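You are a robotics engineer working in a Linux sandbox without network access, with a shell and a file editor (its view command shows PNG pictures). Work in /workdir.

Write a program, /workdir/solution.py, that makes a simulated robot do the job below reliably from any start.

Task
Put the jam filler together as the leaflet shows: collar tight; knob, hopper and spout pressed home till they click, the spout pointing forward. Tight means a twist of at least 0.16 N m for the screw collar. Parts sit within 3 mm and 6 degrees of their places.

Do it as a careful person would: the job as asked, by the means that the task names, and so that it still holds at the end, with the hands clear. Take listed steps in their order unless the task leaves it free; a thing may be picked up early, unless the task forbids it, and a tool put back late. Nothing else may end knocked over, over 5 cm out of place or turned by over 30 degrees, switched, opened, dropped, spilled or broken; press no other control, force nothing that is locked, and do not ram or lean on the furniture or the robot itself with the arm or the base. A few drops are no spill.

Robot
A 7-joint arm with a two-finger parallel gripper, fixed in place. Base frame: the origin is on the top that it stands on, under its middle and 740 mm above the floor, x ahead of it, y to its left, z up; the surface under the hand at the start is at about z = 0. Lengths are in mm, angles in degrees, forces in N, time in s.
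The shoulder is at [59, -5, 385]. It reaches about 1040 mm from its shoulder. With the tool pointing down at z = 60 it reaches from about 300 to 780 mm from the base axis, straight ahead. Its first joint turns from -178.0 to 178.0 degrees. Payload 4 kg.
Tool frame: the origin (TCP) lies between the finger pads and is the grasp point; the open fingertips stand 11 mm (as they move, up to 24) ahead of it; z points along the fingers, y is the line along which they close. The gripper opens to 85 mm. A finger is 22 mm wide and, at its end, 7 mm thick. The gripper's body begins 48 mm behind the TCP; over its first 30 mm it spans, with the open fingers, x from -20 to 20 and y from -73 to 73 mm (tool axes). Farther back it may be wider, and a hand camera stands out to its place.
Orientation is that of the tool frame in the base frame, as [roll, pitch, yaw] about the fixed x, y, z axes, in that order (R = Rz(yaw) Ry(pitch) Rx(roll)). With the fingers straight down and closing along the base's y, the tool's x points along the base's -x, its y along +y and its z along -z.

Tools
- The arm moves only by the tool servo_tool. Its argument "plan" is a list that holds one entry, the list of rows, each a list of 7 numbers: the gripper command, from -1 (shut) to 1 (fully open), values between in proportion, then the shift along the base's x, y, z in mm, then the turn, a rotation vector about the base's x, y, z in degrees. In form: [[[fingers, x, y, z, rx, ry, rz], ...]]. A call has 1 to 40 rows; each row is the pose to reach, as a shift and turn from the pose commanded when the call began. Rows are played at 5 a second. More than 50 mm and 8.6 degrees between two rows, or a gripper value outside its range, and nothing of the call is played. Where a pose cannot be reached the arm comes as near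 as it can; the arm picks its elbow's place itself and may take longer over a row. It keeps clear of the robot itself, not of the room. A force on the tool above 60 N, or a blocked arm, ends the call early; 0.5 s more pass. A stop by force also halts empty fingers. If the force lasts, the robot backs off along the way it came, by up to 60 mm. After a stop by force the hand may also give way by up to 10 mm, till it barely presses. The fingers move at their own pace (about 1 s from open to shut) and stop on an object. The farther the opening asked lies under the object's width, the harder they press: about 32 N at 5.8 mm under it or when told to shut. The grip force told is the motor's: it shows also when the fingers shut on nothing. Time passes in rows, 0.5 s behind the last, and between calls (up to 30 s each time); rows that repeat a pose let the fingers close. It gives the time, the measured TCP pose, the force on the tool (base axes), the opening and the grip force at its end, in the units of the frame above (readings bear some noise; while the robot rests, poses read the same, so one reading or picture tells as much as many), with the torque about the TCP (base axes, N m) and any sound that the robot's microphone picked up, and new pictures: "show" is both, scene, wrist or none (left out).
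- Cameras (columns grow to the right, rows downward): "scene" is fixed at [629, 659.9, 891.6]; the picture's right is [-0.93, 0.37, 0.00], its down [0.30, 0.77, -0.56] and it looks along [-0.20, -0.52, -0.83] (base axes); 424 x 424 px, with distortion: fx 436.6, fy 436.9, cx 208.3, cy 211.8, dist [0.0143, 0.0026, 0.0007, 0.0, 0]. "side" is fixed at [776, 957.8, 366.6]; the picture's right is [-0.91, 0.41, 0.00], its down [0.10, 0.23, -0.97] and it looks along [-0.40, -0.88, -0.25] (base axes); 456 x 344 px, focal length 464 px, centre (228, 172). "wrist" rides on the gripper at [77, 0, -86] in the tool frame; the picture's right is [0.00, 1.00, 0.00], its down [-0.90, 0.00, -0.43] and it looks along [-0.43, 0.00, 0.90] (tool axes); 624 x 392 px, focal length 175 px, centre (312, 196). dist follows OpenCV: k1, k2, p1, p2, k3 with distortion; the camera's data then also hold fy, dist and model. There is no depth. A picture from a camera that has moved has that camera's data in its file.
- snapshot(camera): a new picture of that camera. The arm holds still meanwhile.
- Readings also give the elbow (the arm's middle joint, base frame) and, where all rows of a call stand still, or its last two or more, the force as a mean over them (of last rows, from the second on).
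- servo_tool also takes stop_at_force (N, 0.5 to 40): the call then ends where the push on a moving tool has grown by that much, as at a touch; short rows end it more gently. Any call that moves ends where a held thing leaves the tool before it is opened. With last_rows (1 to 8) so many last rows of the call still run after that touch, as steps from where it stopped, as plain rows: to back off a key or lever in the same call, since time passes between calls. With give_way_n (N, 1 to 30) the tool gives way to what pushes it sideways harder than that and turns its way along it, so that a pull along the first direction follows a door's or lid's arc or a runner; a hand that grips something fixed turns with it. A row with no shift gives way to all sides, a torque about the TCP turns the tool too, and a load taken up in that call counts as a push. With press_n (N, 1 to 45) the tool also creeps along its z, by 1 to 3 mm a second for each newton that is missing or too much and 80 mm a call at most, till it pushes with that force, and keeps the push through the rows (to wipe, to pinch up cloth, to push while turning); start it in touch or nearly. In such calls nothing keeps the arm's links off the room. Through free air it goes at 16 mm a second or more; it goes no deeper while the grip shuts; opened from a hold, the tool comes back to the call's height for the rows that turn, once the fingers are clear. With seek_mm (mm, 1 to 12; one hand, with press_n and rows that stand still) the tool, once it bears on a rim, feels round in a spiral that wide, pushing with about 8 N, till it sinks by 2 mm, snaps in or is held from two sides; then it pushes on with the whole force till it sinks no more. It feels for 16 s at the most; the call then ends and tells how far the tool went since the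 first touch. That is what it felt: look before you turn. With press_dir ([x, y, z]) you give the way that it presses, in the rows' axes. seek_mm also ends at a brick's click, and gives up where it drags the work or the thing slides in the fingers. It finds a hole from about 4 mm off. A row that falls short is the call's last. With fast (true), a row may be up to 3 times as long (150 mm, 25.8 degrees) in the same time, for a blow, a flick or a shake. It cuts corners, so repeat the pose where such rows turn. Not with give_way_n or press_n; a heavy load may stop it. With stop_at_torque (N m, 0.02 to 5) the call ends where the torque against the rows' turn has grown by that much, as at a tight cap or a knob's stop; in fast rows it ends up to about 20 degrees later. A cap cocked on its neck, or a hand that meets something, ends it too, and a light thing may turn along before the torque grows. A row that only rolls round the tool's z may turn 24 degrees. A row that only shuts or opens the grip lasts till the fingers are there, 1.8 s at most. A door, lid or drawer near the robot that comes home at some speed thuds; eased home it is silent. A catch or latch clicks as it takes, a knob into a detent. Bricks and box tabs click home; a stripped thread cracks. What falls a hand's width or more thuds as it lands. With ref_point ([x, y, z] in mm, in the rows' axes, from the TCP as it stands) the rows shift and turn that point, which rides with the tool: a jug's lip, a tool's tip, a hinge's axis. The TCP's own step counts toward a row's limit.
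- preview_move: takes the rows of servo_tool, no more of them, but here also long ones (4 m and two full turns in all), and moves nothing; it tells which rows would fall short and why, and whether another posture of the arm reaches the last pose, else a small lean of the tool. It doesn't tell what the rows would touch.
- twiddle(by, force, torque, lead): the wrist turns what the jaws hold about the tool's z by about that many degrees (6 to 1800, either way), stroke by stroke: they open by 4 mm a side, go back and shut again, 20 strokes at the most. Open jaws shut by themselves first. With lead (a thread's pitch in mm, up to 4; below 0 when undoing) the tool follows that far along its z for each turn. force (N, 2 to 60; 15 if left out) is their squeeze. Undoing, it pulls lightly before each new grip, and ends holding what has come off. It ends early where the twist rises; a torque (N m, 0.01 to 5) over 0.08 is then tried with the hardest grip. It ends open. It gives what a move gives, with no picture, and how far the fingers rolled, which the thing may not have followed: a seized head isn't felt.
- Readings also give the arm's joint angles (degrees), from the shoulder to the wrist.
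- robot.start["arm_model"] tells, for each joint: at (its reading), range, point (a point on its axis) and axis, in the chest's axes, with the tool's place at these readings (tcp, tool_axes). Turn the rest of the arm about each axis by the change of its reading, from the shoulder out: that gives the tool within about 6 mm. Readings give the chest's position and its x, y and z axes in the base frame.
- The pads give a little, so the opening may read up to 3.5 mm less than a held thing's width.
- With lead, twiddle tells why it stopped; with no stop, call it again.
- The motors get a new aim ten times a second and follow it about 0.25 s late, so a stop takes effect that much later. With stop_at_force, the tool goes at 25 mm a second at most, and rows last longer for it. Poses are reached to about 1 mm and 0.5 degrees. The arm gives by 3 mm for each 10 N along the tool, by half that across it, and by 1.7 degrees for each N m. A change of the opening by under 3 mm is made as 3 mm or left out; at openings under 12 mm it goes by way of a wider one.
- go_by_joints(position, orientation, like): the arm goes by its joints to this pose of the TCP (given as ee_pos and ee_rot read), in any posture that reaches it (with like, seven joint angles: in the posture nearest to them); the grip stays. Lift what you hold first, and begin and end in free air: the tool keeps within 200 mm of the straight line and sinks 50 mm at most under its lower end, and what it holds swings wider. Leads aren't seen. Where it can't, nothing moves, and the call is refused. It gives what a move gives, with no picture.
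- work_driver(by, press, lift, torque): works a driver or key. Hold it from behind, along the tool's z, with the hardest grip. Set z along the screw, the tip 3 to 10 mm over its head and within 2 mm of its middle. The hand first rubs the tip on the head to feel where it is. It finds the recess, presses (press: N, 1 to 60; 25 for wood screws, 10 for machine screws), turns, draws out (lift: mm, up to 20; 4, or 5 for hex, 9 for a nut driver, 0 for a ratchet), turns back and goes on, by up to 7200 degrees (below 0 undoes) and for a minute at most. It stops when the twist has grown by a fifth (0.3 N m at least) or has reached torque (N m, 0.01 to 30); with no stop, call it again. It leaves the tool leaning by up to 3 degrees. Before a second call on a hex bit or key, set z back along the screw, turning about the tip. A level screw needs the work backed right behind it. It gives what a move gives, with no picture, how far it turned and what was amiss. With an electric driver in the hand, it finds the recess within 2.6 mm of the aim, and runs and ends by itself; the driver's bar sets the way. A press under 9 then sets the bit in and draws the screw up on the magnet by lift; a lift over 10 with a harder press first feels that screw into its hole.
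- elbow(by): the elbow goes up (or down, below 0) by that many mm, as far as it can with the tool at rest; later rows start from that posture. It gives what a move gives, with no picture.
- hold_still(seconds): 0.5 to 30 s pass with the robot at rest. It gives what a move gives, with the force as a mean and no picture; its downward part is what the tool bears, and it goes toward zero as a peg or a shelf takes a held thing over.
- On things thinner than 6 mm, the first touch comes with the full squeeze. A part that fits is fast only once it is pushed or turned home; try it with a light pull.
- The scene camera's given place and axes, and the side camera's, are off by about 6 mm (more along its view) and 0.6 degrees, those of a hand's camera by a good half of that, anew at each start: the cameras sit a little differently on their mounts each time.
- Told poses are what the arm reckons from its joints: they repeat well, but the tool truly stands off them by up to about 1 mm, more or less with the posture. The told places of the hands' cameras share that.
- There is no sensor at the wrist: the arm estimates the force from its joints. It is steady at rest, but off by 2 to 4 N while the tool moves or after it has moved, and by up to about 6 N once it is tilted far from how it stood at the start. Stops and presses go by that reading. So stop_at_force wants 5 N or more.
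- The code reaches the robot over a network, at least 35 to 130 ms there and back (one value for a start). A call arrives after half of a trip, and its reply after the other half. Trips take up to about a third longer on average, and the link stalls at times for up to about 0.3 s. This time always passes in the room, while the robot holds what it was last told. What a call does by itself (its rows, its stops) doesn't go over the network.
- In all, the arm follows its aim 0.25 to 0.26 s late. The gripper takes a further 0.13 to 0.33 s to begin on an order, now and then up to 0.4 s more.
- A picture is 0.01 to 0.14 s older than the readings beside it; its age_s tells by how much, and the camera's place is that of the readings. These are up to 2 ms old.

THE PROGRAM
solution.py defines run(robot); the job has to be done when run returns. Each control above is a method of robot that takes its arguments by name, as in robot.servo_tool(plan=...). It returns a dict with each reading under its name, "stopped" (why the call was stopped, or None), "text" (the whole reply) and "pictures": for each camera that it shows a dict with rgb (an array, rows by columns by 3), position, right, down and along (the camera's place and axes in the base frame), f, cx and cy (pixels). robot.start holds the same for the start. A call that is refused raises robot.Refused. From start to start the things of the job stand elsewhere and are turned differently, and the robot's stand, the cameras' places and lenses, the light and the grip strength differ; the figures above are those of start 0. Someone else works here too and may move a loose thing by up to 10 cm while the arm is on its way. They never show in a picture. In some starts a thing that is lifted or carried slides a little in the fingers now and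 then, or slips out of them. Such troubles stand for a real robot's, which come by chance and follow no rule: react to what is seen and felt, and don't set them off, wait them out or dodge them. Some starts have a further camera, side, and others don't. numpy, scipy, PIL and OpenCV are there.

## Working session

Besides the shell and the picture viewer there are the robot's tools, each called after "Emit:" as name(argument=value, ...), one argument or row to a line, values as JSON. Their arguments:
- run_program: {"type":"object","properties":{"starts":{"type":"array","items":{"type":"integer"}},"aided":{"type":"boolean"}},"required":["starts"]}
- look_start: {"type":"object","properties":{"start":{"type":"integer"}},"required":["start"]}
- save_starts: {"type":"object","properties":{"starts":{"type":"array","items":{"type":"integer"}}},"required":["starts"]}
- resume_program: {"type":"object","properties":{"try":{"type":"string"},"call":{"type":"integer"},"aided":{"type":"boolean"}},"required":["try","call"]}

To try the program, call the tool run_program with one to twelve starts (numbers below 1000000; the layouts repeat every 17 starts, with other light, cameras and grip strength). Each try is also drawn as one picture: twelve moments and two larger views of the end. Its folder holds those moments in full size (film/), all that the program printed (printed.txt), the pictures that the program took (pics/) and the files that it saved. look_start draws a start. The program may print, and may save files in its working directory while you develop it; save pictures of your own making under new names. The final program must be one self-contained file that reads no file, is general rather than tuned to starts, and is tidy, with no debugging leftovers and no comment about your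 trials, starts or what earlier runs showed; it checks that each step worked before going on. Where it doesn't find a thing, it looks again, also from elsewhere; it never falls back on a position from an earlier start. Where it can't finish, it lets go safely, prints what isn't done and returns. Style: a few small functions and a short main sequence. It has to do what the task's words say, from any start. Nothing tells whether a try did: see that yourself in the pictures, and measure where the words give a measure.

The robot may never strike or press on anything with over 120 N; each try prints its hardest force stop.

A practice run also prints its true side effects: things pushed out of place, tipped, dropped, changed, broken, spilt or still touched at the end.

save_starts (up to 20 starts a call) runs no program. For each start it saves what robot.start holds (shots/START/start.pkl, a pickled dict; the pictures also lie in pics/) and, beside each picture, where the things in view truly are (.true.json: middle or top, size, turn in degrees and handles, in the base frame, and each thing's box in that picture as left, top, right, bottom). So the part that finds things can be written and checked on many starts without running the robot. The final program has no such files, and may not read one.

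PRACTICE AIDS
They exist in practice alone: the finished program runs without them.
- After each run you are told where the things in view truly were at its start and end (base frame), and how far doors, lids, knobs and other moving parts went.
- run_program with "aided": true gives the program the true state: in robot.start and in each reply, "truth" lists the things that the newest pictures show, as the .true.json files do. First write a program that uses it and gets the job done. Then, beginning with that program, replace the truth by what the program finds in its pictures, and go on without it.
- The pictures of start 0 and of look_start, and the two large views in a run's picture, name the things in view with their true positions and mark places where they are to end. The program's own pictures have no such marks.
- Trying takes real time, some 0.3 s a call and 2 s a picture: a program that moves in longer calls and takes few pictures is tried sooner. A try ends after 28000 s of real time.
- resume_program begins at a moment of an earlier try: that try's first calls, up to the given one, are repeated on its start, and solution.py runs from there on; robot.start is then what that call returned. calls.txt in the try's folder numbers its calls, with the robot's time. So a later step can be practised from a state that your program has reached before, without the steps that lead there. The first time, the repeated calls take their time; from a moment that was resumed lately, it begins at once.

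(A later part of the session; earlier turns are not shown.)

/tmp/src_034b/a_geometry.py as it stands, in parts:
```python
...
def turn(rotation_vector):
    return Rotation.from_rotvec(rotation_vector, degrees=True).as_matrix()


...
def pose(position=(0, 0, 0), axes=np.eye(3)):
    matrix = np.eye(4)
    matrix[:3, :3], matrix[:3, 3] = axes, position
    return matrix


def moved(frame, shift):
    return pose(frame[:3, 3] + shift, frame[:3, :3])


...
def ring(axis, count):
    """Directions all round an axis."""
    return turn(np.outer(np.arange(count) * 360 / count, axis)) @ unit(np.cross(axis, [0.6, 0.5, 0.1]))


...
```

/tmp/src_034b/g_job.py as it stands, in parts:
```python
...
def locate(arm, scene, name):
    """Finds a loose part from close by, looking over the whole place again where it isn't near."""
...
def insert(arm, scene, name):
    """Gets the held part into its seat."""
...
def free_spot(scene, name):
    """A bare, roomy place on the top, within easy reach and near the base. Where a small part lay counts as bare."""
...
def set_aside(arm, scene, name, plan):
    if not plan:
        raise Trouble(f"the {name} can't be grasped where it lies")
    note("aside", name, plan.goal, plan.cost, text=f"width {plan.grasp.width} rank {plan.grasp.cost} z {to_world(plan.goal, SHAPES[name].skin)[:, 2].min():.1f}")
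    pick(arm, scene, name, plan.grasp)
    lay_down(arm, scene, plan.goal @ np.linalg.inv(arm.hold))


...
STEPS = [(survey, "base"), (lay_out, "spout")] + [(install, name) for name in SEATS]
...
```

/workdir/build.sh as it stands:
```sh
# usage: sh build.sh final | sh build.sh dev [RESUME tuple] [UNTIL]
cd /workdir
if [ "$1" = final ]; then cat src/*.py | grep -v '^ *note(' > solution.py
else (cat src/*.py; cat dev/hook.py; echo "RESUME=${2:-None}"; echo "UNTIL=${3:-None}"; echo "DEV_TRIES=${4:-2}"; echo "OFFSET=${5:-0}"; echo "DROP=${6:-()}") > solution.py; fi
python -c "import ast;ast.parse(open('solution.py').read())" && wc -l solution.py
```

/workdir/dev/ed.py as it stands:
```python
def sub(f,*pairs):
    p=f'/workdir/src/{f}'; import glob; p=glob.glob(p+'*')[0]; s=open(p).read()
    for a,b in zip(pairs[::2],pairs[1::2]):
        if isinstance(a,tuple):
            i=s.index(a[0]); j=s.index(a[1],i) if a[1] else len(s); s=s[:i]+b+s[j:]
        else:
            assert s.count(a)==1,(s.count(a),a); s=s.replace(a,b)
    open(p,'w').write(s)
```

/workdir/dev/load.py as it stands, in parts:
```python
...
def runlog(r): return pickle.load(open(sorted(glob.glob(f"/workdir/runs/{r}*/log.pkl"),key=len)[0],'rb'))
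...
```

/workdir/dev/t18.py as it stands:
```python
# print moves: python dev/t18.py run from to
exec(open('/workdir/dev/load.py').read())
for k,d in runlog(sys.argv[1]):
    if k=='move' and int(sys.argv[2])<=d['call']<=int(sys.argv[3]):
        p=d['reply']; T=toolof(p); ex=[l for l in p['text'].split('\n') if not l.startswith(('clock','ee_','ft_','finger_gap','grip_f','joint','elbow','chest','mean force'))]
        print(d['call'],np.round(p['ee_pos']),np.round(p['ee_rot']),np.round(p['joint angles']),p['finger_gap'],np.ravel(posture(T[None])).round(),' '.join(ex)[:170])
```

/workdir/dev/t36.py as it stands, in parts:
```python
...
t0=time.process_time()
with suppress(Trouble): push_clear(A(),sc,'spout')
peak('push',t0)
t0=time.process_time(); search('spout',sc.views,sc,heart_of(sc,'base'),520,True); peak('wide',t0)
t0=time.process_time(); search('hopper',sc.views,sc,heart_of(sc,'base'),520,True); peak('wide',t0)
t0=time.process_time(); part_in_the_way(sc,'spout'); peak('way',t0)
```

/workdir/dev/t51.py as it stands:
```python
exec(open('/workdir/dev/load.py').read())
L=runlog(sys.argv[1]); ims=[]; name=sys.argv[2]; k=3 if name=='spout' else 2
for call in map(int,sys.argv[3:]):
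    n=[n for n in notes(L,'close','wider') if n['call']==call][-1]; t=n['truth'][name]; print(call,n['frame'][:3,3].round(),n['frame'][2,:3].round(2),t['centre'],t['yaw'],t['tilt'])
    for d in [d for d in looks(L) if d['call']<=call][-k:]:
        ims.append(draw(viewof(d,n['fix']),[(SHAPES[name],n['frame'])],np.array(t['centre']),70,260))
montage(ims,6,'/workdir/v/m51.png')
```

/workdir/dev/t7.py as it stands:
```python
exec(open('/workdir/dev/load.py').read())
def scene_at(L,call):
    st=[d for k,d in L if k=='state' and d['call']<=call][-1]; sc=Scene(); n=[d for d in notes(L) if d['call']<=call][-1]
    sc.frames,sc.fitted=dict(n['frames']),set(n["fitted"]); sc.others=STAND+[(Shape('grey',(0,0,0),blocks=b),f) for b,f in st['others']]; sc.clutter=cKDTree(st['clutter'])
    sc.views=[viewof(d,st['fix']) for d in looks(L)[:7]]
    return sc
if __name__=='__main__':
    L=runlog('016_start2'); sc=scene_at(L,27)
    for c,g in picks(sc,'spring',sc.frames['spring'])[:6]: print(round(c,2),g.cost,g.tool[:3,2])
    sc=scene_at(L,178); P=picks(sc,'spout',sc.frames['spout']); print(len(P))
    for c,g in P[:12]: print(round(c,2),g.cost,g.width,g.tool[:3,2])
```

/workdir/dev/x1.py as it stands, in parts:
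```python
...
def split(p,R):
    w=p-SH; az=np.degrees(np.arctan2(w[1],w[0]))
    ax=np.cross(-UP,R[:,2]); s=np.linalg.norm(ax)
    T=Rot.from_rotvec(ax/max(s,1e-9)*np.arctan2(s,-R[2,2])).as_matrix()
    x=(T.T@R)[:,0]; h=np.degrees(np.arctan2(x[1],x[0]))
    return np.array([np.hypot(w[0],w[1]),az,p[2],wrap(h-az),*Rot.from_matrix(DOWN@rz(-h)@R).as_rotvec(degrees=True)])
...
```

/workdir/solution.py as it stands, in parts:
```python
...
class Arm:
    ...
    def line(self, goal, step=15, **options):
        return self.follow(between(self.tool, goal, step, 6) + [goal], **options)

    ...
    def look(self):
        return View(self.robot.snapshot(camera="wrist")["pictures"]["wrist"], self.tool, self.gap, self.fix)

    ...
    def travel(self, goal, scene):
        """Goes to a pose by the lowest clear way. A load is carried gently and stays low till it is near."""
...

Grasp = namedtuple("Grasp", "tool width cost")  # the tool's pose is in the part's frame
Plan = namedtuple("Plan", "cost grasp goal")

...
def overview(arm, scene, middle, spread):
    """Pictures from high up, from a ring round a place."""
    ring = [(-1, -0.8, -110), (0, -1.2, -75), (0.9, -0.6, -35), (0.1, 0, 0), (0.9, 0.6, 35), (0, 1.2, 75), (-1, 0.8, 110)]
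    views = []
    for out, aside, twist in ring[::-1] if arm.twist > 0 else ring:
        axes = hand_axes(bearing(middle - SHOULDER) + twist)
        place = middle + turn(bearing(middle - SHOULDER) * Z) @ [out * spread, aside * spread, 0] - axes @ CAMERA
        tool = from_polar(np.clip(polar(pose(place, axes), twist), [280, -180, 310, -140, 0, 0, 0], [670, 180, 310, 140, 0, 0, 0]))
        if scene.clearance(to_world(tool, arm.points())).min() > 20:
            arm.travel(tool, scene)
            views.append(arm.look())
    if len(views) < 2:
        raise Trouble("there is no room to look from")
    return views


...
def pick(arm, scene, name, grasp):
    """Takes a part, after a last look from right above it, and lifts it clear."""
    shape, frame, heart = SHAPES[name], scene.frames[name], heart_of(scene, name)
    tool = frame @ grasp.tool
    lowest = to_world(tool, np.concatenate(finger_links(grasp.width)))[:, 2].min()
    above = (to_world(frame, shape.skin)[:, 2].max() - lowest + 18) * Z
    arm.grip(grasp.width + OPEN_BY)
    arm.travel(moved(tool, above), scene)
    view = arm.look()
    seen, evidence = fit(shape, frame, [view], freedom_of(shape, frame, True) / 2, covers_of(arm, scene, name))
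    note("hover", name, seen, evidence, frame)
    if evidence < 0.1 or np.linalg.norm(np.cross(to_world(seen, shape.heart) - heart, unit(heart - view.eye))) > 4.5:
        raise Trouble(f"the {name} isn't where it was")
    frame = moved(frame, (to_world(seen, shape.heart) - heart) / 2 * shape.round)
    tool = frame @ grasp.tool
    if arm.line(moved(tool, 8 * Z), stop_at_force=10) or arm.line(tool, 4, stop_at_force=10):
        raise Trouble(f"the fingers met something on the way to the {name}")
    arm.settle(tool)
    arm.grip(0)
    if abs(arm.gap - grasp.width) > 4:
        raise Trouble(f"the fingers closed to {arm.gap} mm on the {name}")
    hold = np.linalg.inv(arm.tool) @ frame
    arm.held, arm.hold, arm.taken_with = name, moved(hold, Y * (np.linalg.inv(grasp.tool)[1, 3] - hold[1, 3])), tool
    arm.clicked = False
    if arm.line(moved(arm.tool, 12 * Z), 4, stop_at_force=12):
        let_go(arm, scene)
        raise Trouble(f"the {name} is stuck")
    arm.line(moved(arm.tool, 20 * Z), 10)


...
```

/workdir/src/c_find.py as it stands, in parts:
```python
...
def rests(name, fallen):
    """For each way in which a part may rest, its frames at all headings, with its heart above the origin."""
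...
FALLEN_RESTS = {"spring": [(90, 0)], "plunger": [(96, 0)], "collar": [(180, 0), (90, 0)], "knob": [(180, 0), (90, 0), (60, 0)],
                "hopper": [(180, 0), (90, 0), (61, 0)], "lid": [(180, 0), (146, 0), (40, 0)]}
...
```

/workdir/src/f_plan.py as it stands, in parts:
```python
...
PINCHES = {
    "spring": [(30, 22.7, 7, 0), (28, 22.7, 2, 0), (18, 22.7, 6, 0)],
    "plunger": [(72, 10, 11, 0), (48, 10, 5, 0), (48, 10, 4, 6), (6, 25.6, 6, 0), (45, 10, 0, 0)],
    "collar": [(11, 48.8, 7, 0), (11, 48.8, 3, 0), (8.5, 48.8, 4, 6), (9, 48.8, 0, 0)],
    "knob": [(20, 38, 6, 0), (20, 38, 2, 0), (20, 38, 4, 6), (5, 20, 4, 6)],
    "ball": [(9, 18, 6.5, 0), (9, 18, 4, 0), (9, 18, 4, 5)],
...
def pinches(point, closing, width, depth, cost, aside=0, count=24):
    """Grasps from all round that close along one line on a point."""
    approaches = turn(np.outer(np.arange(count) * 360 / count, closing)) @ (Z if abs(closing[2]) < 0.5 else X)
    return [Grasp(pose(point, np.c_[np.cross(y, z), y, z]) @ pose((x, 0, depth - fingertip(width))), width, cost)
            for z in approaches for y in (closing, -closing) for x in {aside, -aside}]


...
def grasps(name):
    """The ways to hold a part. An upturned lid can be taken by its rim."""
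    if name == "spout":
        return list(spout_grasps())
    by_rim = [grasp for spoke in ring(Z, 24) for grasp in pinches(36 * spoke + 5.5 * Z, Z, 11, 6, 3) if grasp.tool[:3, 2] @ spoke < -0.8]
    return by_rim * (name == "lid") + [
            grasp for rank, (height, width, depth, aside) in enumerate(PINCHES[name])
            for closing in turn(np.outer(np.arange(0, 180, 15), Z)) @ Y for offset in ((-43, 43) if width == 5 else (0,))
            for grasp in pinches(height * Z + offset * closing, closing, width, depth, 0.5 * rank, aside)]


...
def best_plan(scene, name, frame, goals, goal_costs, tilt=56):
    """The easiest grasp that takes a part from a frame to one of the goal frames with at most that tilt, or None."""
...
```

```bash
cd /workdir; python - <<'E'
exec(open('/workdir/dev/ed.py').read())
sub('f_','''    by_rim = [grasp for spoke in ring(Z, 24) for grasp in pinches(36 * spoke + 5.5 * Z, Z, 11, 6, 3) if grasp.tool[:3, 2] @ spoke < -0.8]
    return by_rim * (name == "lid") + [
            grasp for rank, (height, width, depth, aside) in enumerate(PINCHES[name])
            for closing in turn(np.outer(np.arange(0, 180, 15), Z)) @ Y for offset in ((-43, 43) if width == 5 else (0,))
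            for grasp in pinches(height * Z + offset * closing, closing, width, depth, 0.5 * rank, aside)]
''','''    by_rim = [grasp for spoke in ring(Z, 24) for grasp in pinches(36 * spoke + 5.5 * Z, Z, 11, 6, 3)] if name == "lid" else []
    return by_rim + [grasp for rank, (height, width, depth, aside) in enumerate(PINCHES[name])
                     for closing in turn(np.outer(np.arange(0, 180, 15), Z)) @ Y for offset in ((-43, 43) if width == 5 else (0,))
                     for grasp in pinches(height * Z + offset * closing, closing, width, depth, 0.5 * rank, aside)]
''')
E
cat > dev/flip2.py <<'E'

def _flip(arm,scene,name):
    locate(arm,scene,name); spot=free_spot(scene,name); FALLEN_RESTS['lid'].append((104,0)); way=rests(name,True)[-1]; FALLEN_RESTS['lid'].pop()
    goals=np.array([moved(f,spot)@pose(axes=turn(s*Z)) for f in way[::2] for s in range(0,360,15)])
    set_aside(arm,scene,name,best_plan(scene,name,scene.frames[name],goals,np.zeros(len(goals))))
    print('FLIPPED')
STEPS.insert(-1,(_flip,'lid'))
E
python - <<'E'
exec(open('/workdir/dev/t7.py').read().split("if __name__")[0])
for r in ('034_start122','034_start102','034_start116','034_start111'):
    L=runlog(r); st=[d for k,d in L if k=='state'][-1]; sc=scene_at(L,st['call']); name='lid'; spot=free_spot(sc,name)
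    for t in (90,100,104,110):
        FALLEN_RESTS['lid'].append((t,0)); way=rests(name,True)[-1]; FALLEN_RESTS['lid'].pop()
        goals=np.array([moved(f,spot)@pose(axes=turn(s*Z)) for f in way[::2] for s in range(0,360,15)])
        p=best_plan(sc,name,sc.frames[name],goals,np.zeros(len(goals))); print(r,t,p and p.cost)
E
```

```text
034_start122 90 9.739181415823342
034_start122 100 10.338490972583825
034_start122 104 None
034_start122 110 None
034_start102 90 8.93797054364969
034_start102 100 9.377523875511958
034_start102 104 None
034_start102 110 None
034_start116 90 9.495841987750616
034_start116 100 11.144844167008028
034_start116 104 None
034_start116 110 None
034_start111 90 8.570496535863732
034_start111 100 9.075189622973122
034_start111 104 None
034_start111 110 None
```

```bash
cd /workdir; sed -i 's/(104,0)/(100,0)/' dev/flip2.py; sh build.sh dev None "('hopper','lid')" 6; cat dev/flip2.py >> solution.py
```

```text
1725 solution.py
```

Emit:
run_program(
  starts=[119,122,123,124],
  aided=true,
)

```text
start 119: the program ran to its end; ended at 514 s after 202 calls; force stops 0; side effects: none; picture: runs/035_start119/film.png
truly, at the start (base frame, mm): jam filler base middle [541.0, 83.0, 53.0], turned -134.0 degrees; spring middle [343.0, -83.0, 18.0], turned 155.0 degrees; plunger middle [571.0, -39.0, 42.0], turned -93.0 degrees; valve ball middle [359.0, 173.0, 9.0], turned 83.0 degrees; hopper lid middle [444.0, 287.0, 17.0], turned 15.0 degrees; screw collar middle [409.0, -177.0, 9.0], turned 79.0 degrees; red plunger knob middle [351.0, 31.0, 14.0], turned -23.0 degrees; spout middle [642.0, 298.0, 7.0], turned 30.0 degrees; jam hopper middle [730.0, 144.0, 60.0], turned 57.0 degrees; parts holder middle [642.0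, 209.0, 13.0], turned -137.0 degrees; leaflet middle [698.0, -130.0, 133.0], turned -137.0 degrees
truly, at the end (base frame, mm): jam filler base middle [541.0, 83.0, 53.0], turned -134.0 degrees; spring middle [343.0, -83.0, 18.0], turned 155.0 degrees; plunger middle [571.0, -39.0, 42.0], turned -93.0 degrees; valve ball middle [359.0, 173.0, 9.0], turned 83.0 degrees; hopper lid middle [494.0, 246.0, 17.0], turned 53.0 degrees; screw collar middle [409.0, -177.0, 9.0], turned 79.0 degrees; red plunger knob middle [351.0, 31.0, 14.0], turned -23.0 degrees; spout middle [642.0, 298.0, 7.0], turned 29.0 degrees; jam hopper middle [579.0, 123.0, 95.0], turned 51.0 degrees; parts holder middle [640.0, 209.0, 13.0], turned -138.0 degrees; gingerbread chimney middle [318.0, -149.0, 20.0], turned -135.0 degrees; gingerbread roof middle [211.0, -93.0, 10.0], turned -135.0 degrees; leaflet middle [698.0, -130.0, 133.0], turned -137.0 degrees; gingerbread wall middle [231.0, -224.0, 40.0], turned -135.0 degrees; gingerbread roof middle [132.0, -172.0, 10.0], turned -135.0 degrees; gingerbread wall middle [261.0, -254.0, 40.0], turned -135.0 degrees
FLIPPED
lid: the fingers closed to 0.0 mm on the lid
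lid: the fingers closed to 0.0 mm on the lid
lid: the fingers closed to 0.0 mm on the lid
lid: the arm didn't get there (blocked or out of reach)
lid: the arm didn't get there (blocked or out of reach)
lid: the arm didn't get there (blocked or out of reach)
Not done: install lid

start 122: the program ran to its end; ended at 337 s after 136 calls; force stops 0; side effects: none; picture: runs/035_start122/film.png
truly, at the start (base frame, mm): jam filler base middle [321.0, -352.0, 53.0], turned -177.0 degrees; spring middle [287.0, -238.0, 18.0], turned 162.0 degrees; plunger middle [127.0, -281.0, 42.0], turned -139.0 degrees; valve ball middle [568.0, -302.0, 9.0], turned -67.0 degrees; hopper lid middle [391.0, -195.0, 17.0], turned 171.0 degrees; screw collar middle [183.0, -173.0, 9.0], turned -147.0 degrees; red plunger knob middle [271.0, -141.0, 14.0], turned 4.0 degrees; spout middle [318.0, -440.0, 12.0], turned -91.0 degrees; jam hopper middle [505.0, -390.0, 60.0], turned 0.0 degrees; parts holder middle [505.0, -315.0, 13.0], turned -180.0 degrees; leaflet middle [318.0, -586.0, 133.0], turned -179.0 degrees
truly, at the end (base frame, mm): jam filler base middle [321.0, -352.0, 53.0], turned -177.0 degrees; spring middle [287.0, -238.0, 18.0], turned 162.0 degrees; plunger middle [127.0, -281.0, 42.0], turned -139.0 degrees; valve ball middle [568.0, -302.0, 9.0], turned -67.0 degrees; hopper lid middle [122.0, -389.0, 17.0], turned -7.0 degrees; screw collar middle [183.0, -173.0, 9.0], turned -147.0 degrees; red plunger knob middle [271.0, -141.0, 14.0], turned 4.0 degrees; spout middle [318.0, -440.0, 12.0], turned -91.0 degrees; jam hopper middle [376.0, -348.0, 95.0], turned 1.0 degrees; leaflet middle [318.0, -586.0, 133.0], turned -179.0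 degrees; parts holder middle [505.0, -315.0, 13.0], turned 180.0 degrees; gingerbread chimney middle [20.0, -330.0, 20.0], turned 180.0 degrees
FLIPPED
lid: the fingers closed to 0.0 mm on the lid
lid: the lid can't be got at where it lies
lid: the lid can't be got at where it lies
lid: the lid can't be got at where it lies
lid: the lid can't be got at where it lies
lid: the lid can't be got at where it lies
Not done: install lid

start 123: the program ran to its end; ended at 672 s after 256 calls; force stops 0; side effects: none; picture: runs/035_start123/film.png
truly, at the start (base frame, mm): jam filler base middle [576.0, 95.0, 53.0], turned -135.0 degrees; spring middle [413.0, 17.0, 18.0], turned -105.0 degrees; plunger middle [624.0, -7.0, 42.0], turned 25.0 degrees; valve ball middle [619.0, 377.0, 9.0], turned -75.0 degrees; hopper lid middle [491.0, 352.0, 17.0], turned 144.0 degrees; screw collar middle [472.0, 203.0, 9.0], turned 3.0 degrees; red plunger knob middle [378.0, 122.0, 14.0], turned -25.0 degrees; spout middle [589.0, 263.0, 7.0], turned 12.0 degrees; jam hopper middle [739.0, 187.0, 60.0], turned 45.0 degrees; gingerbread chimney middle [354.0, -113.0, 20.0], turned -135.0 degrees; leaflet middle [747.0, -75.0, 133.0], turned -136.0 degrees; parts holder middle [686.0, 240.0, 13.0], turned -135.0 degrees; gingerbread roof middle [247.0, -57.0, 10.0], turned -135.0 degrees; gingerbread wall middle [267.0, -189.0, 40.0], turned -135.0 degrees; door gable middle [326.0, -248.0, 62.0], turned -135.0 degrees; gingerbread wall middle [296.0, -218.0, 40.0], turned -135.0 degrees
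truly, at the end (base frame, mm): jam filler base middle [576.0, 95.0, 53.0], turned -135.0 degrees; spring middle [413.0, 17.0, 18.0], turned -105.0 degrees; plunger middle [624.0, -7.0, 42.0], turned 25.0 degrees; valve ball middle [619.0, 377.0, 9.0], turned -75.0 degrees; hopper lid middle [168.0, -4.0, 17.0], turned -112.0 degrees; screw collar middle [472.0, 203.0, 9.0], turned 3.0 degrees; red plunger knob middle [378.0, 122.0, 14.0], turned -25.0 degrees; spout middle [589.0, 263.0, 7.0], turned 12.0 degrees; jam hopper middle [615.0, 134.0, 95.0], turned 45.0 degrees; gingerbread roof middle [247.0, -57.0, 10.0], turned -135.0 degrees; gingerbread chimney middle [354.0, -113.0, 20.0], turned -135.0 degrees; gingerbread roof middle [168.0, -136.0, 10.0], turned -135.0 degrees; gingerbread wall middle [267.0, -189.0, 40.0], turned -135.0 degrees; gingerbread wall middle [296.0, -218.0, 40.0], turned -135.0 degrees; biscuit rack middle [311.0, -233.0, 10.0], turned -135.0 degrees; door gable middle [326.0, -248.0, 62.0], turned -135.0 degrees
FLIPPED
lid: the fingers closed to 0.0 mm on the lid
lid: the fingers closed to 0.0 mm on the lid
lid: the fingers closed to 0.0 mm on the lid
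lid: the fingers closed to 0.0 mm on the lid
lid: the fingers closed to 0.0 mm on the lid
lid: the fingers closed to 0.0 mm on the lid
Not done: install lid

start 124: the program ran to its end; ended at 731 s after 271 calls; force stops 0; side effects: none; picture: runs/035_start124/film.png
truly, at the start (base frame, mm): jam filler base middle [548.0, 106.0, 53.0], turned 44.0 degrees; spring middle [479.0, -49.0, 18.0], turned 23.0 degrees; plunger middle [392.0, 49.0, 42.0], turned 44.0 degrees; valve ball middle [545.0, 347.0, 9.0], turned -167.0 degrees; hopper lid middle [440.0, 273.0, 17.0], turned 112.0 degrees; screw collar middle [565.0, -49.0, 9.0], turned 122.0 degrees; red plunger knob middle [411.0, -144.0, 14.0], turned -27.0 degrees; spout middle [676.0, 44.0, 7.0], turned 44.0 degrees; jam hopper middle [761.0, 176.0, 60.0], turned 34.0 degrees; gingerbread chimney middle [354.0, -113.0, 20.0], turned -135.0 degrees; gingerbread roof middle [247.0, -57.0, 10.0], turned -135.0 degrees; leaflet middle [720.0, -105.0, 133.0], turned -135.0 degrees; gingerbread wall middle [267.0, -189.0, 40.0], turned -135.0 degrees; parts holder middle [719.0, 238.0, 13.0], turned -146.0 degrees; gingerbread wall middle [296.0, -219.0, 40.0], turned -135.0 degrees; door gable middle [326.0, -248.0, 62.0], turned -135.0 degrees
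truly, at the end (base frame, mm): jam filler base middle [548.0, 106.0, 53.0], turned 44.0 degrees; plunger middle [392.0, 49.0, 42.0], turned 44.0 degrees; valve ball middle [545.0, 347.0, 9.0], turned -167.0 degrees; hopper lid middle [184.0, 109.0, 17.0], turned -140.0 degrees; screw collar middle [565.0, -49.0, 9.0], turned 122.0 degrees; red plunger knob middle [411.0, -144.0, 14.0], turned -27.0 degrees; spout middle [676.0, 44.0, 7.0], turned 44.0 degrees; jam hopper middle [509.0, 68.0, 95.0], turned 38.0 degrees; gingerbread roof middle [247.0, -57.0, 10.0], turned -135.0 degrees; gingerbread chimney middle [354.0, -113.0, 20.0], turned -135.0 degrees; gingerbread roof middle [168.0, -137.0, 10.0], turned -135.0 degrees; gingerbread wall middle [267.0, -189.0, 40.0], turned -135.0 degrees; gingerbread wall middle [296.0, -219.0, 40.0], turned -135.0 degrees
FLIPPED
lid: the fingers closed to 0.0 mm on the lid
lid: the fingers closed to 0.0 mm on the lid
lid: the fingers closed to 0.0 mm on the lid
lid: the fingers closed to 0.0 mm on the lid
lid: the fingers closed to 0.0 mm on the lid
lid: the fingers closed to 0.0 mm on the lid
Not done: install lid
```

```bash
cd /workdir; for s in 119 122 123; do sed -n '/FLIPPED/,$p' runs/035_start$s/trace.txt | cut -c1-130 | head -22; echo; done; python dev/t51.py 035_start123 lid $(grep -E "close lid" runs/035_start123/trace.txt | awk 'NR>1&&NR<5{print $1}')
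```

```text
FLIPPED
--- 84 install lid
 88 307s close lid 0.37 err [-1.2 -1.1  0. ] tilt 180/180 
 92 318s close lid 0.35 err [-1.3 -1.2  0. ] tilt 180/180 
 92 341s push lid -55.57  [ 40. -86.   0.] (11, 60, -6, 120, -30)
103 387s close lid 0.40 err [-1.3 -0.8  0.8] tilt 146/146 
107 397s close lid 0.48 err [-2.  -1.1  0.8] tilt 146/146 
107 409s aside lid 18.53  width 11 rank 3 z 0.1
110 424s hover lid 0.38 err [-1.7 -0.3  0.8] tilt 146/146 d [0.3 0.9 0. ] 
lid: the fingers closed to 0.0 mm on the lid
122 445s close lid 0.35 err [-1.4 -0.7  0. ] tilt 180/180 
122 470s push lid -45.81  [-55. -78.   0.] (7, 60, 0, 60, -30)
133 517s close lid 0.32 err [-1.3 -1.1  0.8] tilt 146/146 
137 530s close lid 0.40 err [-1.9 -1.7  0.8] tilt 146/146 
137 538s aside lid 19.75  width 11 rank 3 z 0.1
140 554s hover lid 0.30 err [-0.4 -1.9  0.8] tilt 146/146 d [ 1.5 -0.2  0. ] 
lid: the fingers closed to 0.0 mm on the lid
152 579s close lid 0.34 err [-1.4 -1.4  0. ] tilt 180/180 
152 599s push lid -51.09  [ 9. 95.  0.] (21, 60, 0, 270, -30)
163 642s close lid 0.38 err [-1.5 -0.6  0.8] tilt 146/146 
167 653s close lid 0.40 err [-1.1 -0.4  0.8] tilt 146/146 
167 671s push lid -59.29  [46. 65.  0.] (19, 45, -6, 60, 15)

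FLIPPED
--- 87 install lid
 91 304s close lid 0.38 err [-0.3  1.7  0.8] tilt 146/146 
 95 317s close lid 0.45 err [-0.7  1.3  0.8] tilt 146/146 
 95 326s aside lid 23.97  width 11 rank 3 z 0.1
 98 339s hover lid 0.31 err [-0.3  2.2  0.8] tilt 146/146 d [0.4 0.9 0. ] 
lid: the fingers closed to 0.0 mm on the lid
110 362s close lid 0.36 err [-0.3  1.9  0. ] tilt 180/180 
lid: the lid can't be got at where it lies
116 394s close lid 0.34 err [-0.3  2.   0. ] tilt 180/180 
lid: the lid can't be got at where it lies
122 430s close lid 0.35 err [-0.4  2.   0. ] tilt 180/180 
lid: the lid can't be got at where it lies
128 463s close lid 0.34 err [-0.3  2.1  0. ] tilt 180/180 
lid: the lid can't be got at where it lies
134 501s close lid 0.35 err [-0.6  2.2  0. ] tilt 180/180 
lid: the lid can't be got at where it lies
Not done: install lid

FLIPPED
--- 85 install lid
 89 311s close lid 0.38 err [-1.  -0.3  0.8] tilt 146/146 
 93 323s close lid 0.40 err [-1.3 -0.3  0.8] tilt 146/146 
 93 338s aside lid 17.87  width 11 rank 3 z 0.1
 96 354s hover lid 0.31 err [-0.5 -0.9  0.8] tilt 146/146 d [ 0.8 -0.7  0. ] 
lid: the fingers closed to 0.0 mm on the lid
108 379s close lid 0.37 err [-0.7 -1.6  0. ] tilt 180/180 
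108 394s push lid -60.59  [-95.   9.   0.] (3, 60, -6, 0, -30)
119 439s close lid 0.36 err [-0.4 -1.1  0.8] tilt 146/146 
123 451s close lid 0.43 err [-0.6 -1.1  0.8] tilt 146/146 
123 467s aside lid 18.00  width 11 rank 3 z 0.1
126 484s hover lid 0.30 err [-0.2 -0.3  0.8] tilt 146/146 d [0.4 0.8 0. ] 
lid: the fingers closed to 0.0 mm on the lid
138 506s close lid 0.37 err [-0.  -1.5  0. ] tilt 180/180 
138 522s push lid -60.53  [ 40. -86.   0.] (11, 60, -6, 120, -30)
149 564s close lid 0.35 err [-1.3 -0.6  0.8] tilt 146/146 
153 575s close lid 0.47 err [-0.6 -0.7  0.8] tilt 146/146 
153 589s aside lid 17.94  width 11 rank 3 z 0.1
156 604s hover lid 0.35 err [-1.9 -0.8  0.8] tilt 146/146 d [-1.4 -0.1  0. ] 
lid: the fingers closed to 0.0 mm on the lid
168 626s close lid 0.34 err [ 3.3 -2.8 -2. ] tilt 180/169 

89 [328. 292.  35.] [-0.56  0.   -0.83] [334.0, 284.0, 20.0] -128.0 146
93 [328. 292.  35.] [-0.56  0.   -0.83] [334.0, 284.0, 20.0] -128.0 146
108 [320. 293.  34.] [-0.  0. -1.] [321.0, 295.0, 17.0] -122.0 180
```

View /workdir/v/m51.png

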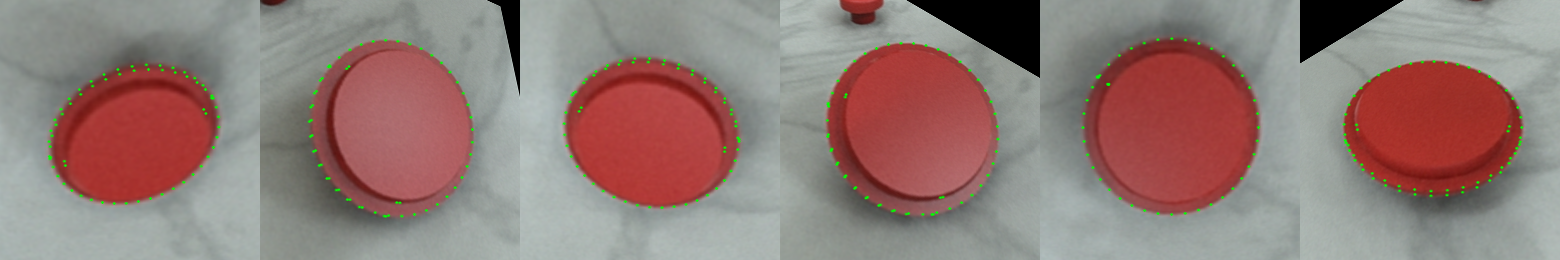

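```bash
cd /workdir; python - <<'E'
exec(open('/workdir/dev/ed.py').read())
sub('f_','''Grasp = namedtuple("Grasp", "tool width cost")  # the tool's pose is in the part's frame
''','''# The tool's pose is in the part's frame. The fingers come down from above, and may then run in along their length.
Grasp = namedtuple("Grasp", "tool width cost run_in", defaults=[0])
''','''    by_rim = [grasp for spoke in ring(Z, 24) for grasp in pinches(36 * spoke + 5.5 * Z, Z, 11, 6, 3)] if name == "lid" else []
''','''    by_rim = [grasp._replace(run_in=28) for spoke in ring(Z, 24) for grasp in pinches(36 * spoke + 5.5 * Z, Z, 11, 6, 3) if name == "lid"]
''')
sub('g_','''    arm.travel(moved(tool, above), scene)
    view = arm.look()
    seen,''','''    arm.travel(moved(tool @ pose(-grasp.run_in * Z), above), scene)
    view = arm.look()
    seen,''','''    if arm.line(moved(tool, 8 * Z), stop_at_force=10) or arm.line(tool, 4, stop_at_force=10):''',
'''    entry = tool @ pose(-grasp.run_in * Z) if grasp.run_in else moved(tool, 8 * Z)
    if arm.line(entry, stop_at_force=10) or arm.line(tool, 4, stop_at_force=10):''')
E
sh build.sh dev None "('hopper','lid')" 6; cat dev/flip2.py >> solution.py
```

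```text
1727 solution.py
```

Emit:
run_program(
  starts=[119,122,123,124],
  aided=true,
)

```text
start 119: the program ran to its end; ended at 328 s after 148 calls; force stops 0; side effects: none; picture: runs/036_start119/film.png
truly, at the start (base frame, mm): jam filler base middle [541.0, 83.0, 53.0], turned -134.0 degrees; spring middle [343.0, -83.0, 18.0], turned 155.0 degrees; plunger middle [571.0, -39.0, 42.0], turned -93.0 degrees; valve ball middle [359.0, 173.0, 9.0], turned 83.0 degrees; hopper lid middle [444.0, 287.0, 17.0], turned 15.0 degrees; screw collar middle [409.0, -177.0, 9.0], turned 79.0 degrees; red plunger knob middle [351.0, 31.0, 14.0], turned -23.0 degrees; spout middle [642.0, 298.0, 7.0], turned 30.0 degrees; jam hopper middle [730.0, 144.0, 60.0], turned 57.0 degrees; parts holder middle [642.0, 209.0, 13.0], turned -137.0 degrees; leaflet middle [698.0, -130.0, 133.0], turned -137.0 degrees
truly, at the end (base frame, mm): jam filler base middle [541.0, 83.0, 53.0], turned -134.0 degrees; spring middle [343.0, -83.0, 18.0], turned 155.0 degrees; plunger middle [571.0, -39.0, 42.0], turned -93.0 degrees; valve ball middle [359.0, 173.0, 9.0], turned 83.0 degrees; hopper lid middle [579.0, 123.0, 155.0], turned -99.0 degrees; screw collar middle [409.0, -177.0, 9.0], turned 79.0 degrees; red plunger knob middle [351.0, 31.0, 14.0], turned -23.0 degrees; spout middle [642.0, 298.0, 7.0], turned 29.0 degrees; jam hopper middle [579.0, 123.0, 95.0], turned 57.0 degrees; parts holder middle [641.0, 208.0, 13.0], turned -138.0 degrees; leaflet middle [698.0, -130.0, 133.0], turned -137.0 degrees; gingerbread chimney middle [318.0, -149.0, 20.0], turned -135.0 degrees
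FLIPPED
The jam filler is put together.

start 122: the program ran to its end; ended at 341 s after 155 calls; force stops 0; side effects: none; picture: runs/036_start122/film.png
truly, at the start (base frame, mm): jam filler base middle [321.0, -352.0, 53.0], turned -177.0 degrees; spring middle [287.0, -238.0, 18.0], turned 162.0 degrees; plunger middle [127.0, -281.0, 42.0], turned -139.0 degrees; valve ball middle [568.0, -302.0, 9.0], turned -67.0 degrees; hopper lid middle [391.0, -195.0, 17.0], turned 171.0 degrees; screw collar middle [183.0, -173.0, 9.0], turned -147.0 degrees; red plunger knob middle [271.0, -141.0, 14.0], turned 4.0 degrees; spout middle [318.0, -440.0, 12.0], turned -91.0 degrees; jam hopper middle [505.0, -390.0, 60.0], turned 0.0 degrees; parts holder middle [505.0, -315.0, 13.0], turned -180.0 degrees; leaflet middle [318.0, -586.0, 133.0], turned -179.0 degrees
truly, at the end (base frame, mm): jam filler base middle [321.0, -352.0, 53.0], turned -177.0 degrees; spring middle [287.0, -238.0, 18.0], turned 162.0 degrees; plunger middle [127.0, -281.0, 42.0], turned -139.0 degrees; valve ball middle [568.0, -302.0, 9.0], turned -67.0 degrees; hopper lid middle [377.0, -348.0, 155.0], turned 52.0 degrees; screw collar middle [183.0, -173.0, 9.0], turned -147.0 degrees; red plunger knob middle [271.0, -141.0, 14.0], turned 4.0 degrees; spout middle [318.0, -440.0, 12.0], turned -91.0 degrees; jam hopper middle [376.0, -348.0, 95.0], turned 1.0 degrees; parts holder middle [505.0, -315.0, 13.0], turned 180.0 degrees; leaflet middle [318.0, -586.0, 133.0], turned -179.0 degrees
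FLIPPED
The jam filler is put together.

start 123: the program ran to its end; ended at 332 s after 152 calls; force stops 0; side effects: none; picture: runs/036_start123/film.png
truly, at the start (base frame, mm): jam filler base middle [576.0, 95.0, 53.0], turned -135.0 degrees; spring middle [413.0, 17.0, 18.0], turned -105.0 degrees; plunger middle [624.0, -7.0, 42.0], turned 25.0 degrees; valve ball middle [619.0, 377.0, 9.0], turned -75.0 degrees; hopper lid middle [491.0, 352.0, 17.0], turned 144.0 degrees; screw collar middle [472.0, 203.0, 9.0], turned 3.0 degrees; red plunger knob middle [378.0, 122.0, 14.0], turned -25.0 degrees; spout middle [589.0, 263.0, 7.0], turned 12.0 degrees; jam hopper middle [739.0, 187.0, 60.0], turned 45.0 degrees; gingerbread chimney middle [354.0, -113.0, 20.0], turned -135.0 degrees; leaflet middle [747.0, -75.0, 133.0], turned -136.0 degrees; parts holder middle [686.0, 240.0, 13.0], turned -135.0 degrees; gingerbread roof middle [247.0, -57.0, 10.0], turned -135.0 degrees; gingerbread wall middle [267.0, -189.0, 40.0], turned -135.0 degrees; door gable middle [326.0, -248.0, 62.0], turned -135.0 degrees; gingerbread wall middle [296.0, -218.0, 40.0], turned -135.0 degrees
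truly, at the end (base frame, mm): jam filler base middle [576.0, 95.0, 53.0], turned -135.0 degrees; spring middle [413.0, 17.0, 18.0], turned -105.0 degrees; plunger middle [624.0, -7.0, 42.0], turned 25.0 degrees; valve ball middle [619.0, 377.0, 9.0], turned -75.0 degrees; hopper lid middle [615.0, 134.0, 155.0], turned 28.0 degrees; screw collar middle [472.0, 203.0, 9.0], turned 3.0 degrees; red plunger knob middle [378.0, 122.0, 14.0], turned -25.0 degrees; spout middle [589.0, 263.0, 7.0], turned 11.0 degrees; jam hopper middle [615.0, 134.0, 95.0], turned 42.0 degrees; parts holder middle [684.0, 240.0, 13.0], turned -136.0 degrees; leaflet middle [747.0, -75.0, 133.0], turned -136.0 degrees; gingerbread chimney middle [354.0, -113.0, 20.0], turned -135.0 degrees
FLIPPED
The jam filler is put together.

start 124: the program ran to its end; ended at 696 s after 388 calls; force stops 0; side effects: filler lid on the floor; picture: runs/036_start124/film.png
truly, at the start (base frame, mm): jam filler base middle [548.0, 106.0, 53.0], turned 44.0 degrees; spring middle [479.0, -49.0, 18.0], turned 23.0 degrees; plunger middle [392.0, 49.0, 42.0], turned 44.0 degrees; valve ball middle [545.0, 347.0, 9.0], turned -167.0 degrees; hopper lid middle [440.0, 273.0, 17.0], turned 112.0 degrees; screw collar middle [565.0, -49.0, 9.0], turned 122.0 degrees; red plunger knob middle [411.0, -144.0, 14.0], turned -27.0 degrees; spout middle [676.0, 44.0, 7.0], turned 44.0 degrees; jam hopper middle [761.0, 176.0, 60.0], turned 34.0 degrees; gingerbread chimney middle [354.0, -113.0, 20.0], turned -135.0 degrees; gingerbread roof middle [247.0, -57.0, 10.0], turned -135.0 degrees; leaflet middle [720.0, -105.0, 133.0], turned -135.0 degrees; gingerbread wall middle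 [267.0, -189.0, 40.0], turned -135.0 degrees; parts holder middle [719.0, 238.0, 13.0], turned -146.0 degrees; gingerbread wall middle [296.0, -219.0, 40.0], turned -135.0 degrees; door gable middle [326.0, -248.0, 62.0], turned -135.0 degrees
truly, at the end (base frame, mm): jam filler base middle [548.0, 106.0, 53.0], turned 44.0 degrees; plunger middle [392.0, 49.0, 42.0], turned 44.0 degrees; valve ball middle [545.0, 347.0, 9.0], turned -167.0 degrees; hopper lid middle [1487.0, 715.0, -723.0], turned -18.0 degrees; screw collar middle [565.0, -49.0, 9.0], turned 122.0 degrees; red plunger knob middle [411.0, -144.0, 14.0], turned -27.0 degrees; spout middle [676.0, 44.0, 7.0], turned 44.0 degrees; jam hopper middle [509.0, 68.0, 95.0], turned 30.0 degrees; leaflet middle [720.0, -105.0, 133.0], turned -135.0 degrees; parts holder middle [718.0, 238.0, 13.0], turned -146.0 degrees
lid: the lid left the fingers
lid: there is no clear way
lid: there is no clear way
lid: there is no clear way
lid: there is no clear way
lid: there is no clear way
Not done: _flip lid, install lid
```

```bash
cd /workdir; sed -n '/_flip/,$p' runs/036_start124/trace.txt | cut -c1-130 | head -50; python dev/t18.py 036_start124 370 388 | cut -c1-150 | tail -22
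```

```text
--- 67 _flip lid
 71 254s close lid 0.34 err [-0.8  0.   0. ] tilt 0/0 
 71 255s aside lid 9.34  width 23.7 rank 0.0 z -0.5
 74 263s hover lid 0.29 err [-2.   0.4  0. ] tilt 0/0 d [-1.2  0.4  0. ] 
 80      * ['heard: thud, thud'] stopped in row 31: the held thing left the tool; the commanded pose is now the measured one [288.
lid: the lid left the fingers
 81      * ['heard: thud'] None [288.1, 358.6, 118.3] 8.0
 86 290s close lid 0.00 err [-1210.2  -384.7   740. ] tilt 0/0 
 86 292s wider lid 0.00 err [-1210.2  -384.7   740. ] tilt 0/0 
 96 322s survey lid 0.06 err [-988.6 -606.8  771.2] tilt 40/0 
110 350s survey lid 0.12 err [-873.4 -591.4  753.8] tilt 146/0 
114 365s close lid 0.04 err [-865.1 -578.3  771.2] tilt 40/0 
114 366s wider lid 0.05 err [-887.7 -592.8  787.8] tilt 146/0 
114 368s wider lid 0.11 err [-862.  -583.2  762.4] tilt 116/0 anyhow
128 401s survey lid 0.07 err [-991.1 -687.4  753.8] tilt 146/0 
lid: there is no clear way
150 437s survey lid 0.06 err [-948.2 -656.3  753.8] tilt 146/0 
160 459s survey lid 0.05 err [-984.6 -602.4  771.2] tilt 40/0 
174 484s survey lid 0.12 err [-873.1 -593.4  753.8] tilt 146/0 
178 495s close lid 0.05 err [-869.3 -591.3  750. ] tilt 0/0 
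178 496s wider lid 0.05 err [-869.3 -591.3  750. ] tilt 0/0 
178 498s wider lid 0.14 err [-866.2 -584.5  769.9] tilt 122/0 anyhow
192 531s survey lid 0.05 err [-991.7 -687.3  753.8] tilt 146/0 
lid: there is no clear way
214 568s survey lid 0.06 err [-951.4 -660.   753.8] tilt 146/0 
224 590s survey lid 0.07 err [-986.1 -602.8  771.2] tilt 40/0 
238 616s survey lid 0.10 err [-871.6 -587.   771.2] tilt 40/0 
252 643s survey lid 0.08 err [-960.6 -685.4  753.8] tilt 146/0 
lid: there is no clear way
274 678s survey lid 0.06 err [-949.  -657.   753.8] tilt 146/0 
284 699s survey lid 0.10 err [-943.5 -665.8  753.8] tilt 146/0 
298 722s survey lid 0.12 err [-874.7 -589.9  753.8] tilt 146/0 
302 731s close lid 0.05 err [-865.8 -597.6  750. ] tilt 0/0 
302 732s wider lid 0.05 err [-865.8 -597.6  750. ] tilt 0/0 
302 734s wider lid 0.16 err [-876.1 -604.5  738.3] tilt 84/0 anyhow
316 761s survey lid 0.05 err [-991.8 -686.1  753.8] tilt 146/0 
lid: there is no clear way
338 798s survey lid 0.05 err [-926.1 -634.6  753.8] tilt 146/0 
348 821s survey lid 0.06 err [-1233.7  -767.4   743.8] tilt 146/0 
362 847s survey lid 0.13 err [-869.7 -593.6  753.8] tilt 146/0 
366 858s close lid 0.05 err [-863.8 -574.7  771.2] tilt 40/0 
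366 859s wider lid 0.05 err [-863.8 -574.7  771.2] tilt 40/0 
366 861s wider lid 0.14 err [-862.6 -582.7  768.7] tilt 116/0 anyhow
380 896s survey lid 0.04 err [-1242.3  -765.8   740. ] tilt 180/0 
lid: there is no clear way
Not done: _flip lid, install lid
371 [ 460. -231.  310.] [180.   0. -59.] [-18.  26.  17.  92.  -8.  64. -21.] 39.9 [-29.  49.] 
373 [ 357. -135.  310.] [-180.    0.  -24.] [-17.   9.  10. 116.  -2.  55.   3.] 39.9 [ 0. 27.] 
375 [ 499. -148.  310.] [-180.    0.   10.] [-17.  26.   2.  91.  -1.  63.  30.] 39.9 [29. 49.] 
377 [439. -56. 310.] [180.  -0.  51.] [-16.  16.  -9. 106.   3.  57.  56.] 39.9 [59. 35.] 
379 [332. -68. 310.] [-180.    0.   86.] [-26.   4. -12. 122.   1.  54.  99.] 39.9 [100.  20.] 
381 [639. -44. 310.] [-180.    0.  101.] [-12.  42. -16.  63.  11.  76.  98.] 39.9 [105.  35.] 
383 [730.  -3. 310.] [180.   0.  66.] [-2. 58. -8. 30.  6. 92. 64.] 39.9 [66.  6.] 
385 [726. -66. 310.] [-180.   -0.   26.] [-6. 58. -2. 31.  2. 91. 32.] 39.9 [32.  7.] 
387 [726. -66. 310.] [-180.   -0.   26.] [-6. 58. -2. 31.  2. 91. 32.] 47.9 [32.  7.] 
388 [726. -66. 320.] [-180.   -0.   26.] [-6. 58. -2. 29.  2. 94. 32.] 47.9 [32.  5.] 
```

```bash
cd /workdir; python - <<'E'
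exec(open('/workdir/dev/ed.py').read())
sub('g_','''            arm.travel(tool, scene)
            views.append(arm.look())
    if len(views) < 2:''','''            with suppress(Trouble):
                arm.travel(tool, scene)
                views.append(arm.look())
    if len(views) < 2:''','"""Pictures from high up, from a ring round a place."""','"""Pictures from high up, from as much of a ring round a place as the hand can get to."""')
E
cat src/b_vision.py; sh build.sh final; awk '{print length}' solution.py | sort -n | tail -3; python -m pyflakes solution.py 2>&1 | head; grep -n -i -E "start [0-9]|run [0-9]|trial|debug|earlier run|note\(" solution.py
```

```text
# ---------------------------------------------------------------- pictures

class View:
    """A picture with its camera's place. fix corrects that place (shift, turn, in the camera's axes)."""

    def __init__(self, picture, tool=None, gap=None, fix=np.zeros(6)):
        self.picture, self.rgb, self.tool, self.gap = picture, picture["rgb"], tool, gap
        self.focal = np.array([picture["f"], picture.get("fy", picture["f"])])
        self.middle = np.array([picture["cx"], picture["cy"]]) - 0.5
        self.fields = {}
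        self.correct(fix)

    def correct(self, fix):
        axes = np.c_[self.picture["right"], self.picture["down"], self.picture["along"]]
        self.eye, self.axes = self.picture["position"] + axes @ fix[:3], axes @ turn(fix[3:])
        self.free = np.ones(self.rgb.shape[:2], np.float32)
        if self.tool is not None:
            hand = finger_links(self.gap) + [bar((-38, -68), (38, -68), 40, 24)]
            self.free = self.without([to_world(self.tool, piece) for piece in hand], 2 if fix.any() else 8).free

    def without(self, pieces, margin=2):
        """The same view with convex pieces blotted out."""
        blot, view = np.zeros(self.free.shape, np.uint8), copy(self)
        for piece in pieces:
            ahead = piece[(piece - self.eye) @ self.axes[:, 2] > 10]
            if len(ahead):
                cv2.fillConvexPoly(blot, cv2.convexHull(self.project(ahead).round().astype(np.int32)), 1)
        view.free = self.free * (1 - cv2.dilate(blot, np.ones((2 * margin + 1,) * 2, np.uint8)))
        view.fields = {}
        return view

    def project(self, points):
        local = self.axes.T @ points.reshape(-1, 3).T - (self.eye @ self.axes)[:, None]
        pixels = self.middle[:, None] + self.focal[:, None] * local[:2] / np.maximum(local[2], 1)
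        return np.stack(pixels, -1, dtype=np.float32).reshape(*points.shape[:-1], 2)

    def rays(self, pixels):
        return unit(np.c_[(pixels - self.middle) / self.focal, np.ones(len(pixels))] @ self.axes.T)

    def sample(self, image, points):
        """An image's values where a 2D array of points shows; 0 outside of the picture."""
        return cv2.remap(image, self.project(points), None, cv2.INTER_LINEAR)

    def edges(self, blur):
        """Edge strength times (cos, sin) of twice the edge normal's angle."""
        if blur not in self.fields:
            image = cv2.GaussianBlur(np.sqrt(self.rgb.astype(np.float32)), (0, 0), 0.6)
            dx, dy = cv2.Scharr(image, -1, 1, 0) / 32, cv2.Scharr(image, -1, 0, 1) / 32
            field = np.dstack([(dx * dx - dy * dy).mean(2), 2 * (dx * dy).mean(2)])
            strength = np.sqrt(np.linalg.norm(field, axis=2, keepdims=True)) + 1e-6
            field = field / strength / (strength + 0.5) * self.free[..., None]
            self.fields[blur] = cv2.GaussianBlur(field, (0, 0), blur) if blur else field
        return self.fields[blur]

    def glints(self, grey):
        """How much the grey spots of the picture differ from what is round them."""
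        backdrop = cv2.medianBlur(self.rgb, 2 * int(2700 / max(self.eye[2], 150)) + 1)
        detail = abs(np.sqrt(self.rgb, dtype=np.float32) - np.sqrt(backdrop, dtype=np.float32)).mean(2)
        return np.clip(cv2.GaussianBlur(detail * grey, (0, 0), 1) - 0.2, 0, 0.8)

    def paint(self, colour):
        """Where the picture has that colour."""
        if colour not in self.fields:
            image = cv2.GaussianBlur(self.rgb.astype(np.float32), (0, 0), 0.7) + 4
            planes = np.array(cv2.split(image))
            pale = image[(planes.min(0) > 0.7 * planes.max(0)) & (planes.mean(0) > np.percentile(planes.mean(0), 60))]
            r, g, b = cv2.split(image / np.median(pale, 0) if len(pale) else image / 160)
            most, least = np.maximum.reduce([r, g, b]), np.minimum.reduce([r, g, b])
            mask = {"red": (r > 1.6 * g) & (g < 1.35 * b), "yellow": (g > 1.6 * b) & (g > 0.7 * r) & (r > 0.3),
                    "brown": (r > 1.7 * b) & (g > 1.25 * b) & (g < 0.8 * r) & (g < 0.8),
                    "blue": b > 1.6 * r, "black": (most < 0.62) & (most < 1.6 * least),
                    "pale": (least > 0.6) & (most < 1.25 * least), "grey": most < 1.6 * least, "steel": most < 1.6 * least}[colour]
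            self.fields[colour] = (self.glints(mask) if colour == "steel" else mask) * self.free
        return self.fields[colour]


def feature_matches(views):
    """For pairs of views, the pixels in which both show the same spot."""
    sift, found, pairs = cv2.SIFT_create(contrastThreshold=0.012), [], []
    for view in views:
        keys, words = sift.detectAndCompute(cv2.cvtColor(view.rgb, cv2.COLOR_RGB2GRAY), view.free.astype(np.uint8))
        found.append((np.array([key.pt for key in keys]) - 0.25, words))
    for i, j in zip(*np.triu_indices(len(views), 1)):
        best = [(m.queryIdx, m.trainIdx) for m, n in cv2.BFMatcher().knnMatch(found[i][1], found[j][1], k=2)
                if m.distance < 0.75 * n.distance]
        if best and np.linalg.norm(views[i].eye - views[j].eye) > 40:
            first, second = np.array(best).T
            pairs.append((views[i], views[j], found[i][0][first], found[j][0][second]))
    return pairs


def triangulate(pairs, fix=np.zeros(6)):
    """Where the matched rays meet, by how many pixels they miss, and the sine between them."""
    rows = []
    for one, other, pixels, other_pixels in pairs:
        (p, a), (q, b) = [(v.eye + v.axes @ fix[:3], v.rays(uv) @ v.axes @ turn(fix[3:]).T @ v.axes.T)
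                          for v, uv in ((one, pixels), (other, other_pixels))]
        normal, line = np.cross(a, b), unit(q - p)
        miss = one.focal[0] * (normal @ line) / np.sqrt((np.cross(a, line) ** 2 + np.cross(b, line) ** 2).sum(1))
        depth = (np.cross(q - p, b) * normal).sum(1) / np.maximum((normal ** 2).sum(1), 1e-9)
        rows.append(np.c_[p + a * depth[:, None], np.where(depth > 80, miss, 99), np.linalg.norm(normal, axis=1)])
    rows = np.concatenate(rows)
    return rows[:, :3], rows[:, 3], rows[:, 4]


def calibrate(pairs):
    """The correction of the hand camera's place that makes matched rays meet, the top's spots at z = 0."""
    def misses(fix, good, on_top):
        points, miss, sine = triangulate(pairs, fix)
        return np.r_[miss[good], (points[:, 2] * sine)[on_top] * 0.3, fix / [4, 4, 4, 0.4, 0.4, 0.4] * 0.3]

    fix, levels = np.zeros(6), np.arange(-15, 15.1, 0.5)
    for limit, band in ((5, 8), (1.5, 4), (1, 2.5)):
        points, miss, sine = triangulate(pairs, fix)
        on_top = (abs(miss) < limit) & (sine > 0.15) & (abs(points[:, 2] - levels[:, None]) < band)
        fix = least_squares(misses, fix, loss="cauchy", f_scale=0.4, args=(abs(miss) < limit, on_top[on_top.sum(1).argmax()])).x
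    return fix
1631 solution.py
141
142
143
python3.13: No module named pyflakes
821:        self.note(robot.start)
823:    def note(self, reply):
835:            self.note(self.robot.servo_tool(plan=[np.round(rows, 3).tolist()], **options))
1509:        reply = arm.note(arm.robot.twiddle(by=600 * way, force=30, torque=0.3 if way > 0 else 0.6, lead=3 * way))
```

```bash
cd /workdir; sh build.sh dev None None 10; cp -r src /tmp/src_037
```

```text
1728 solution.py
```

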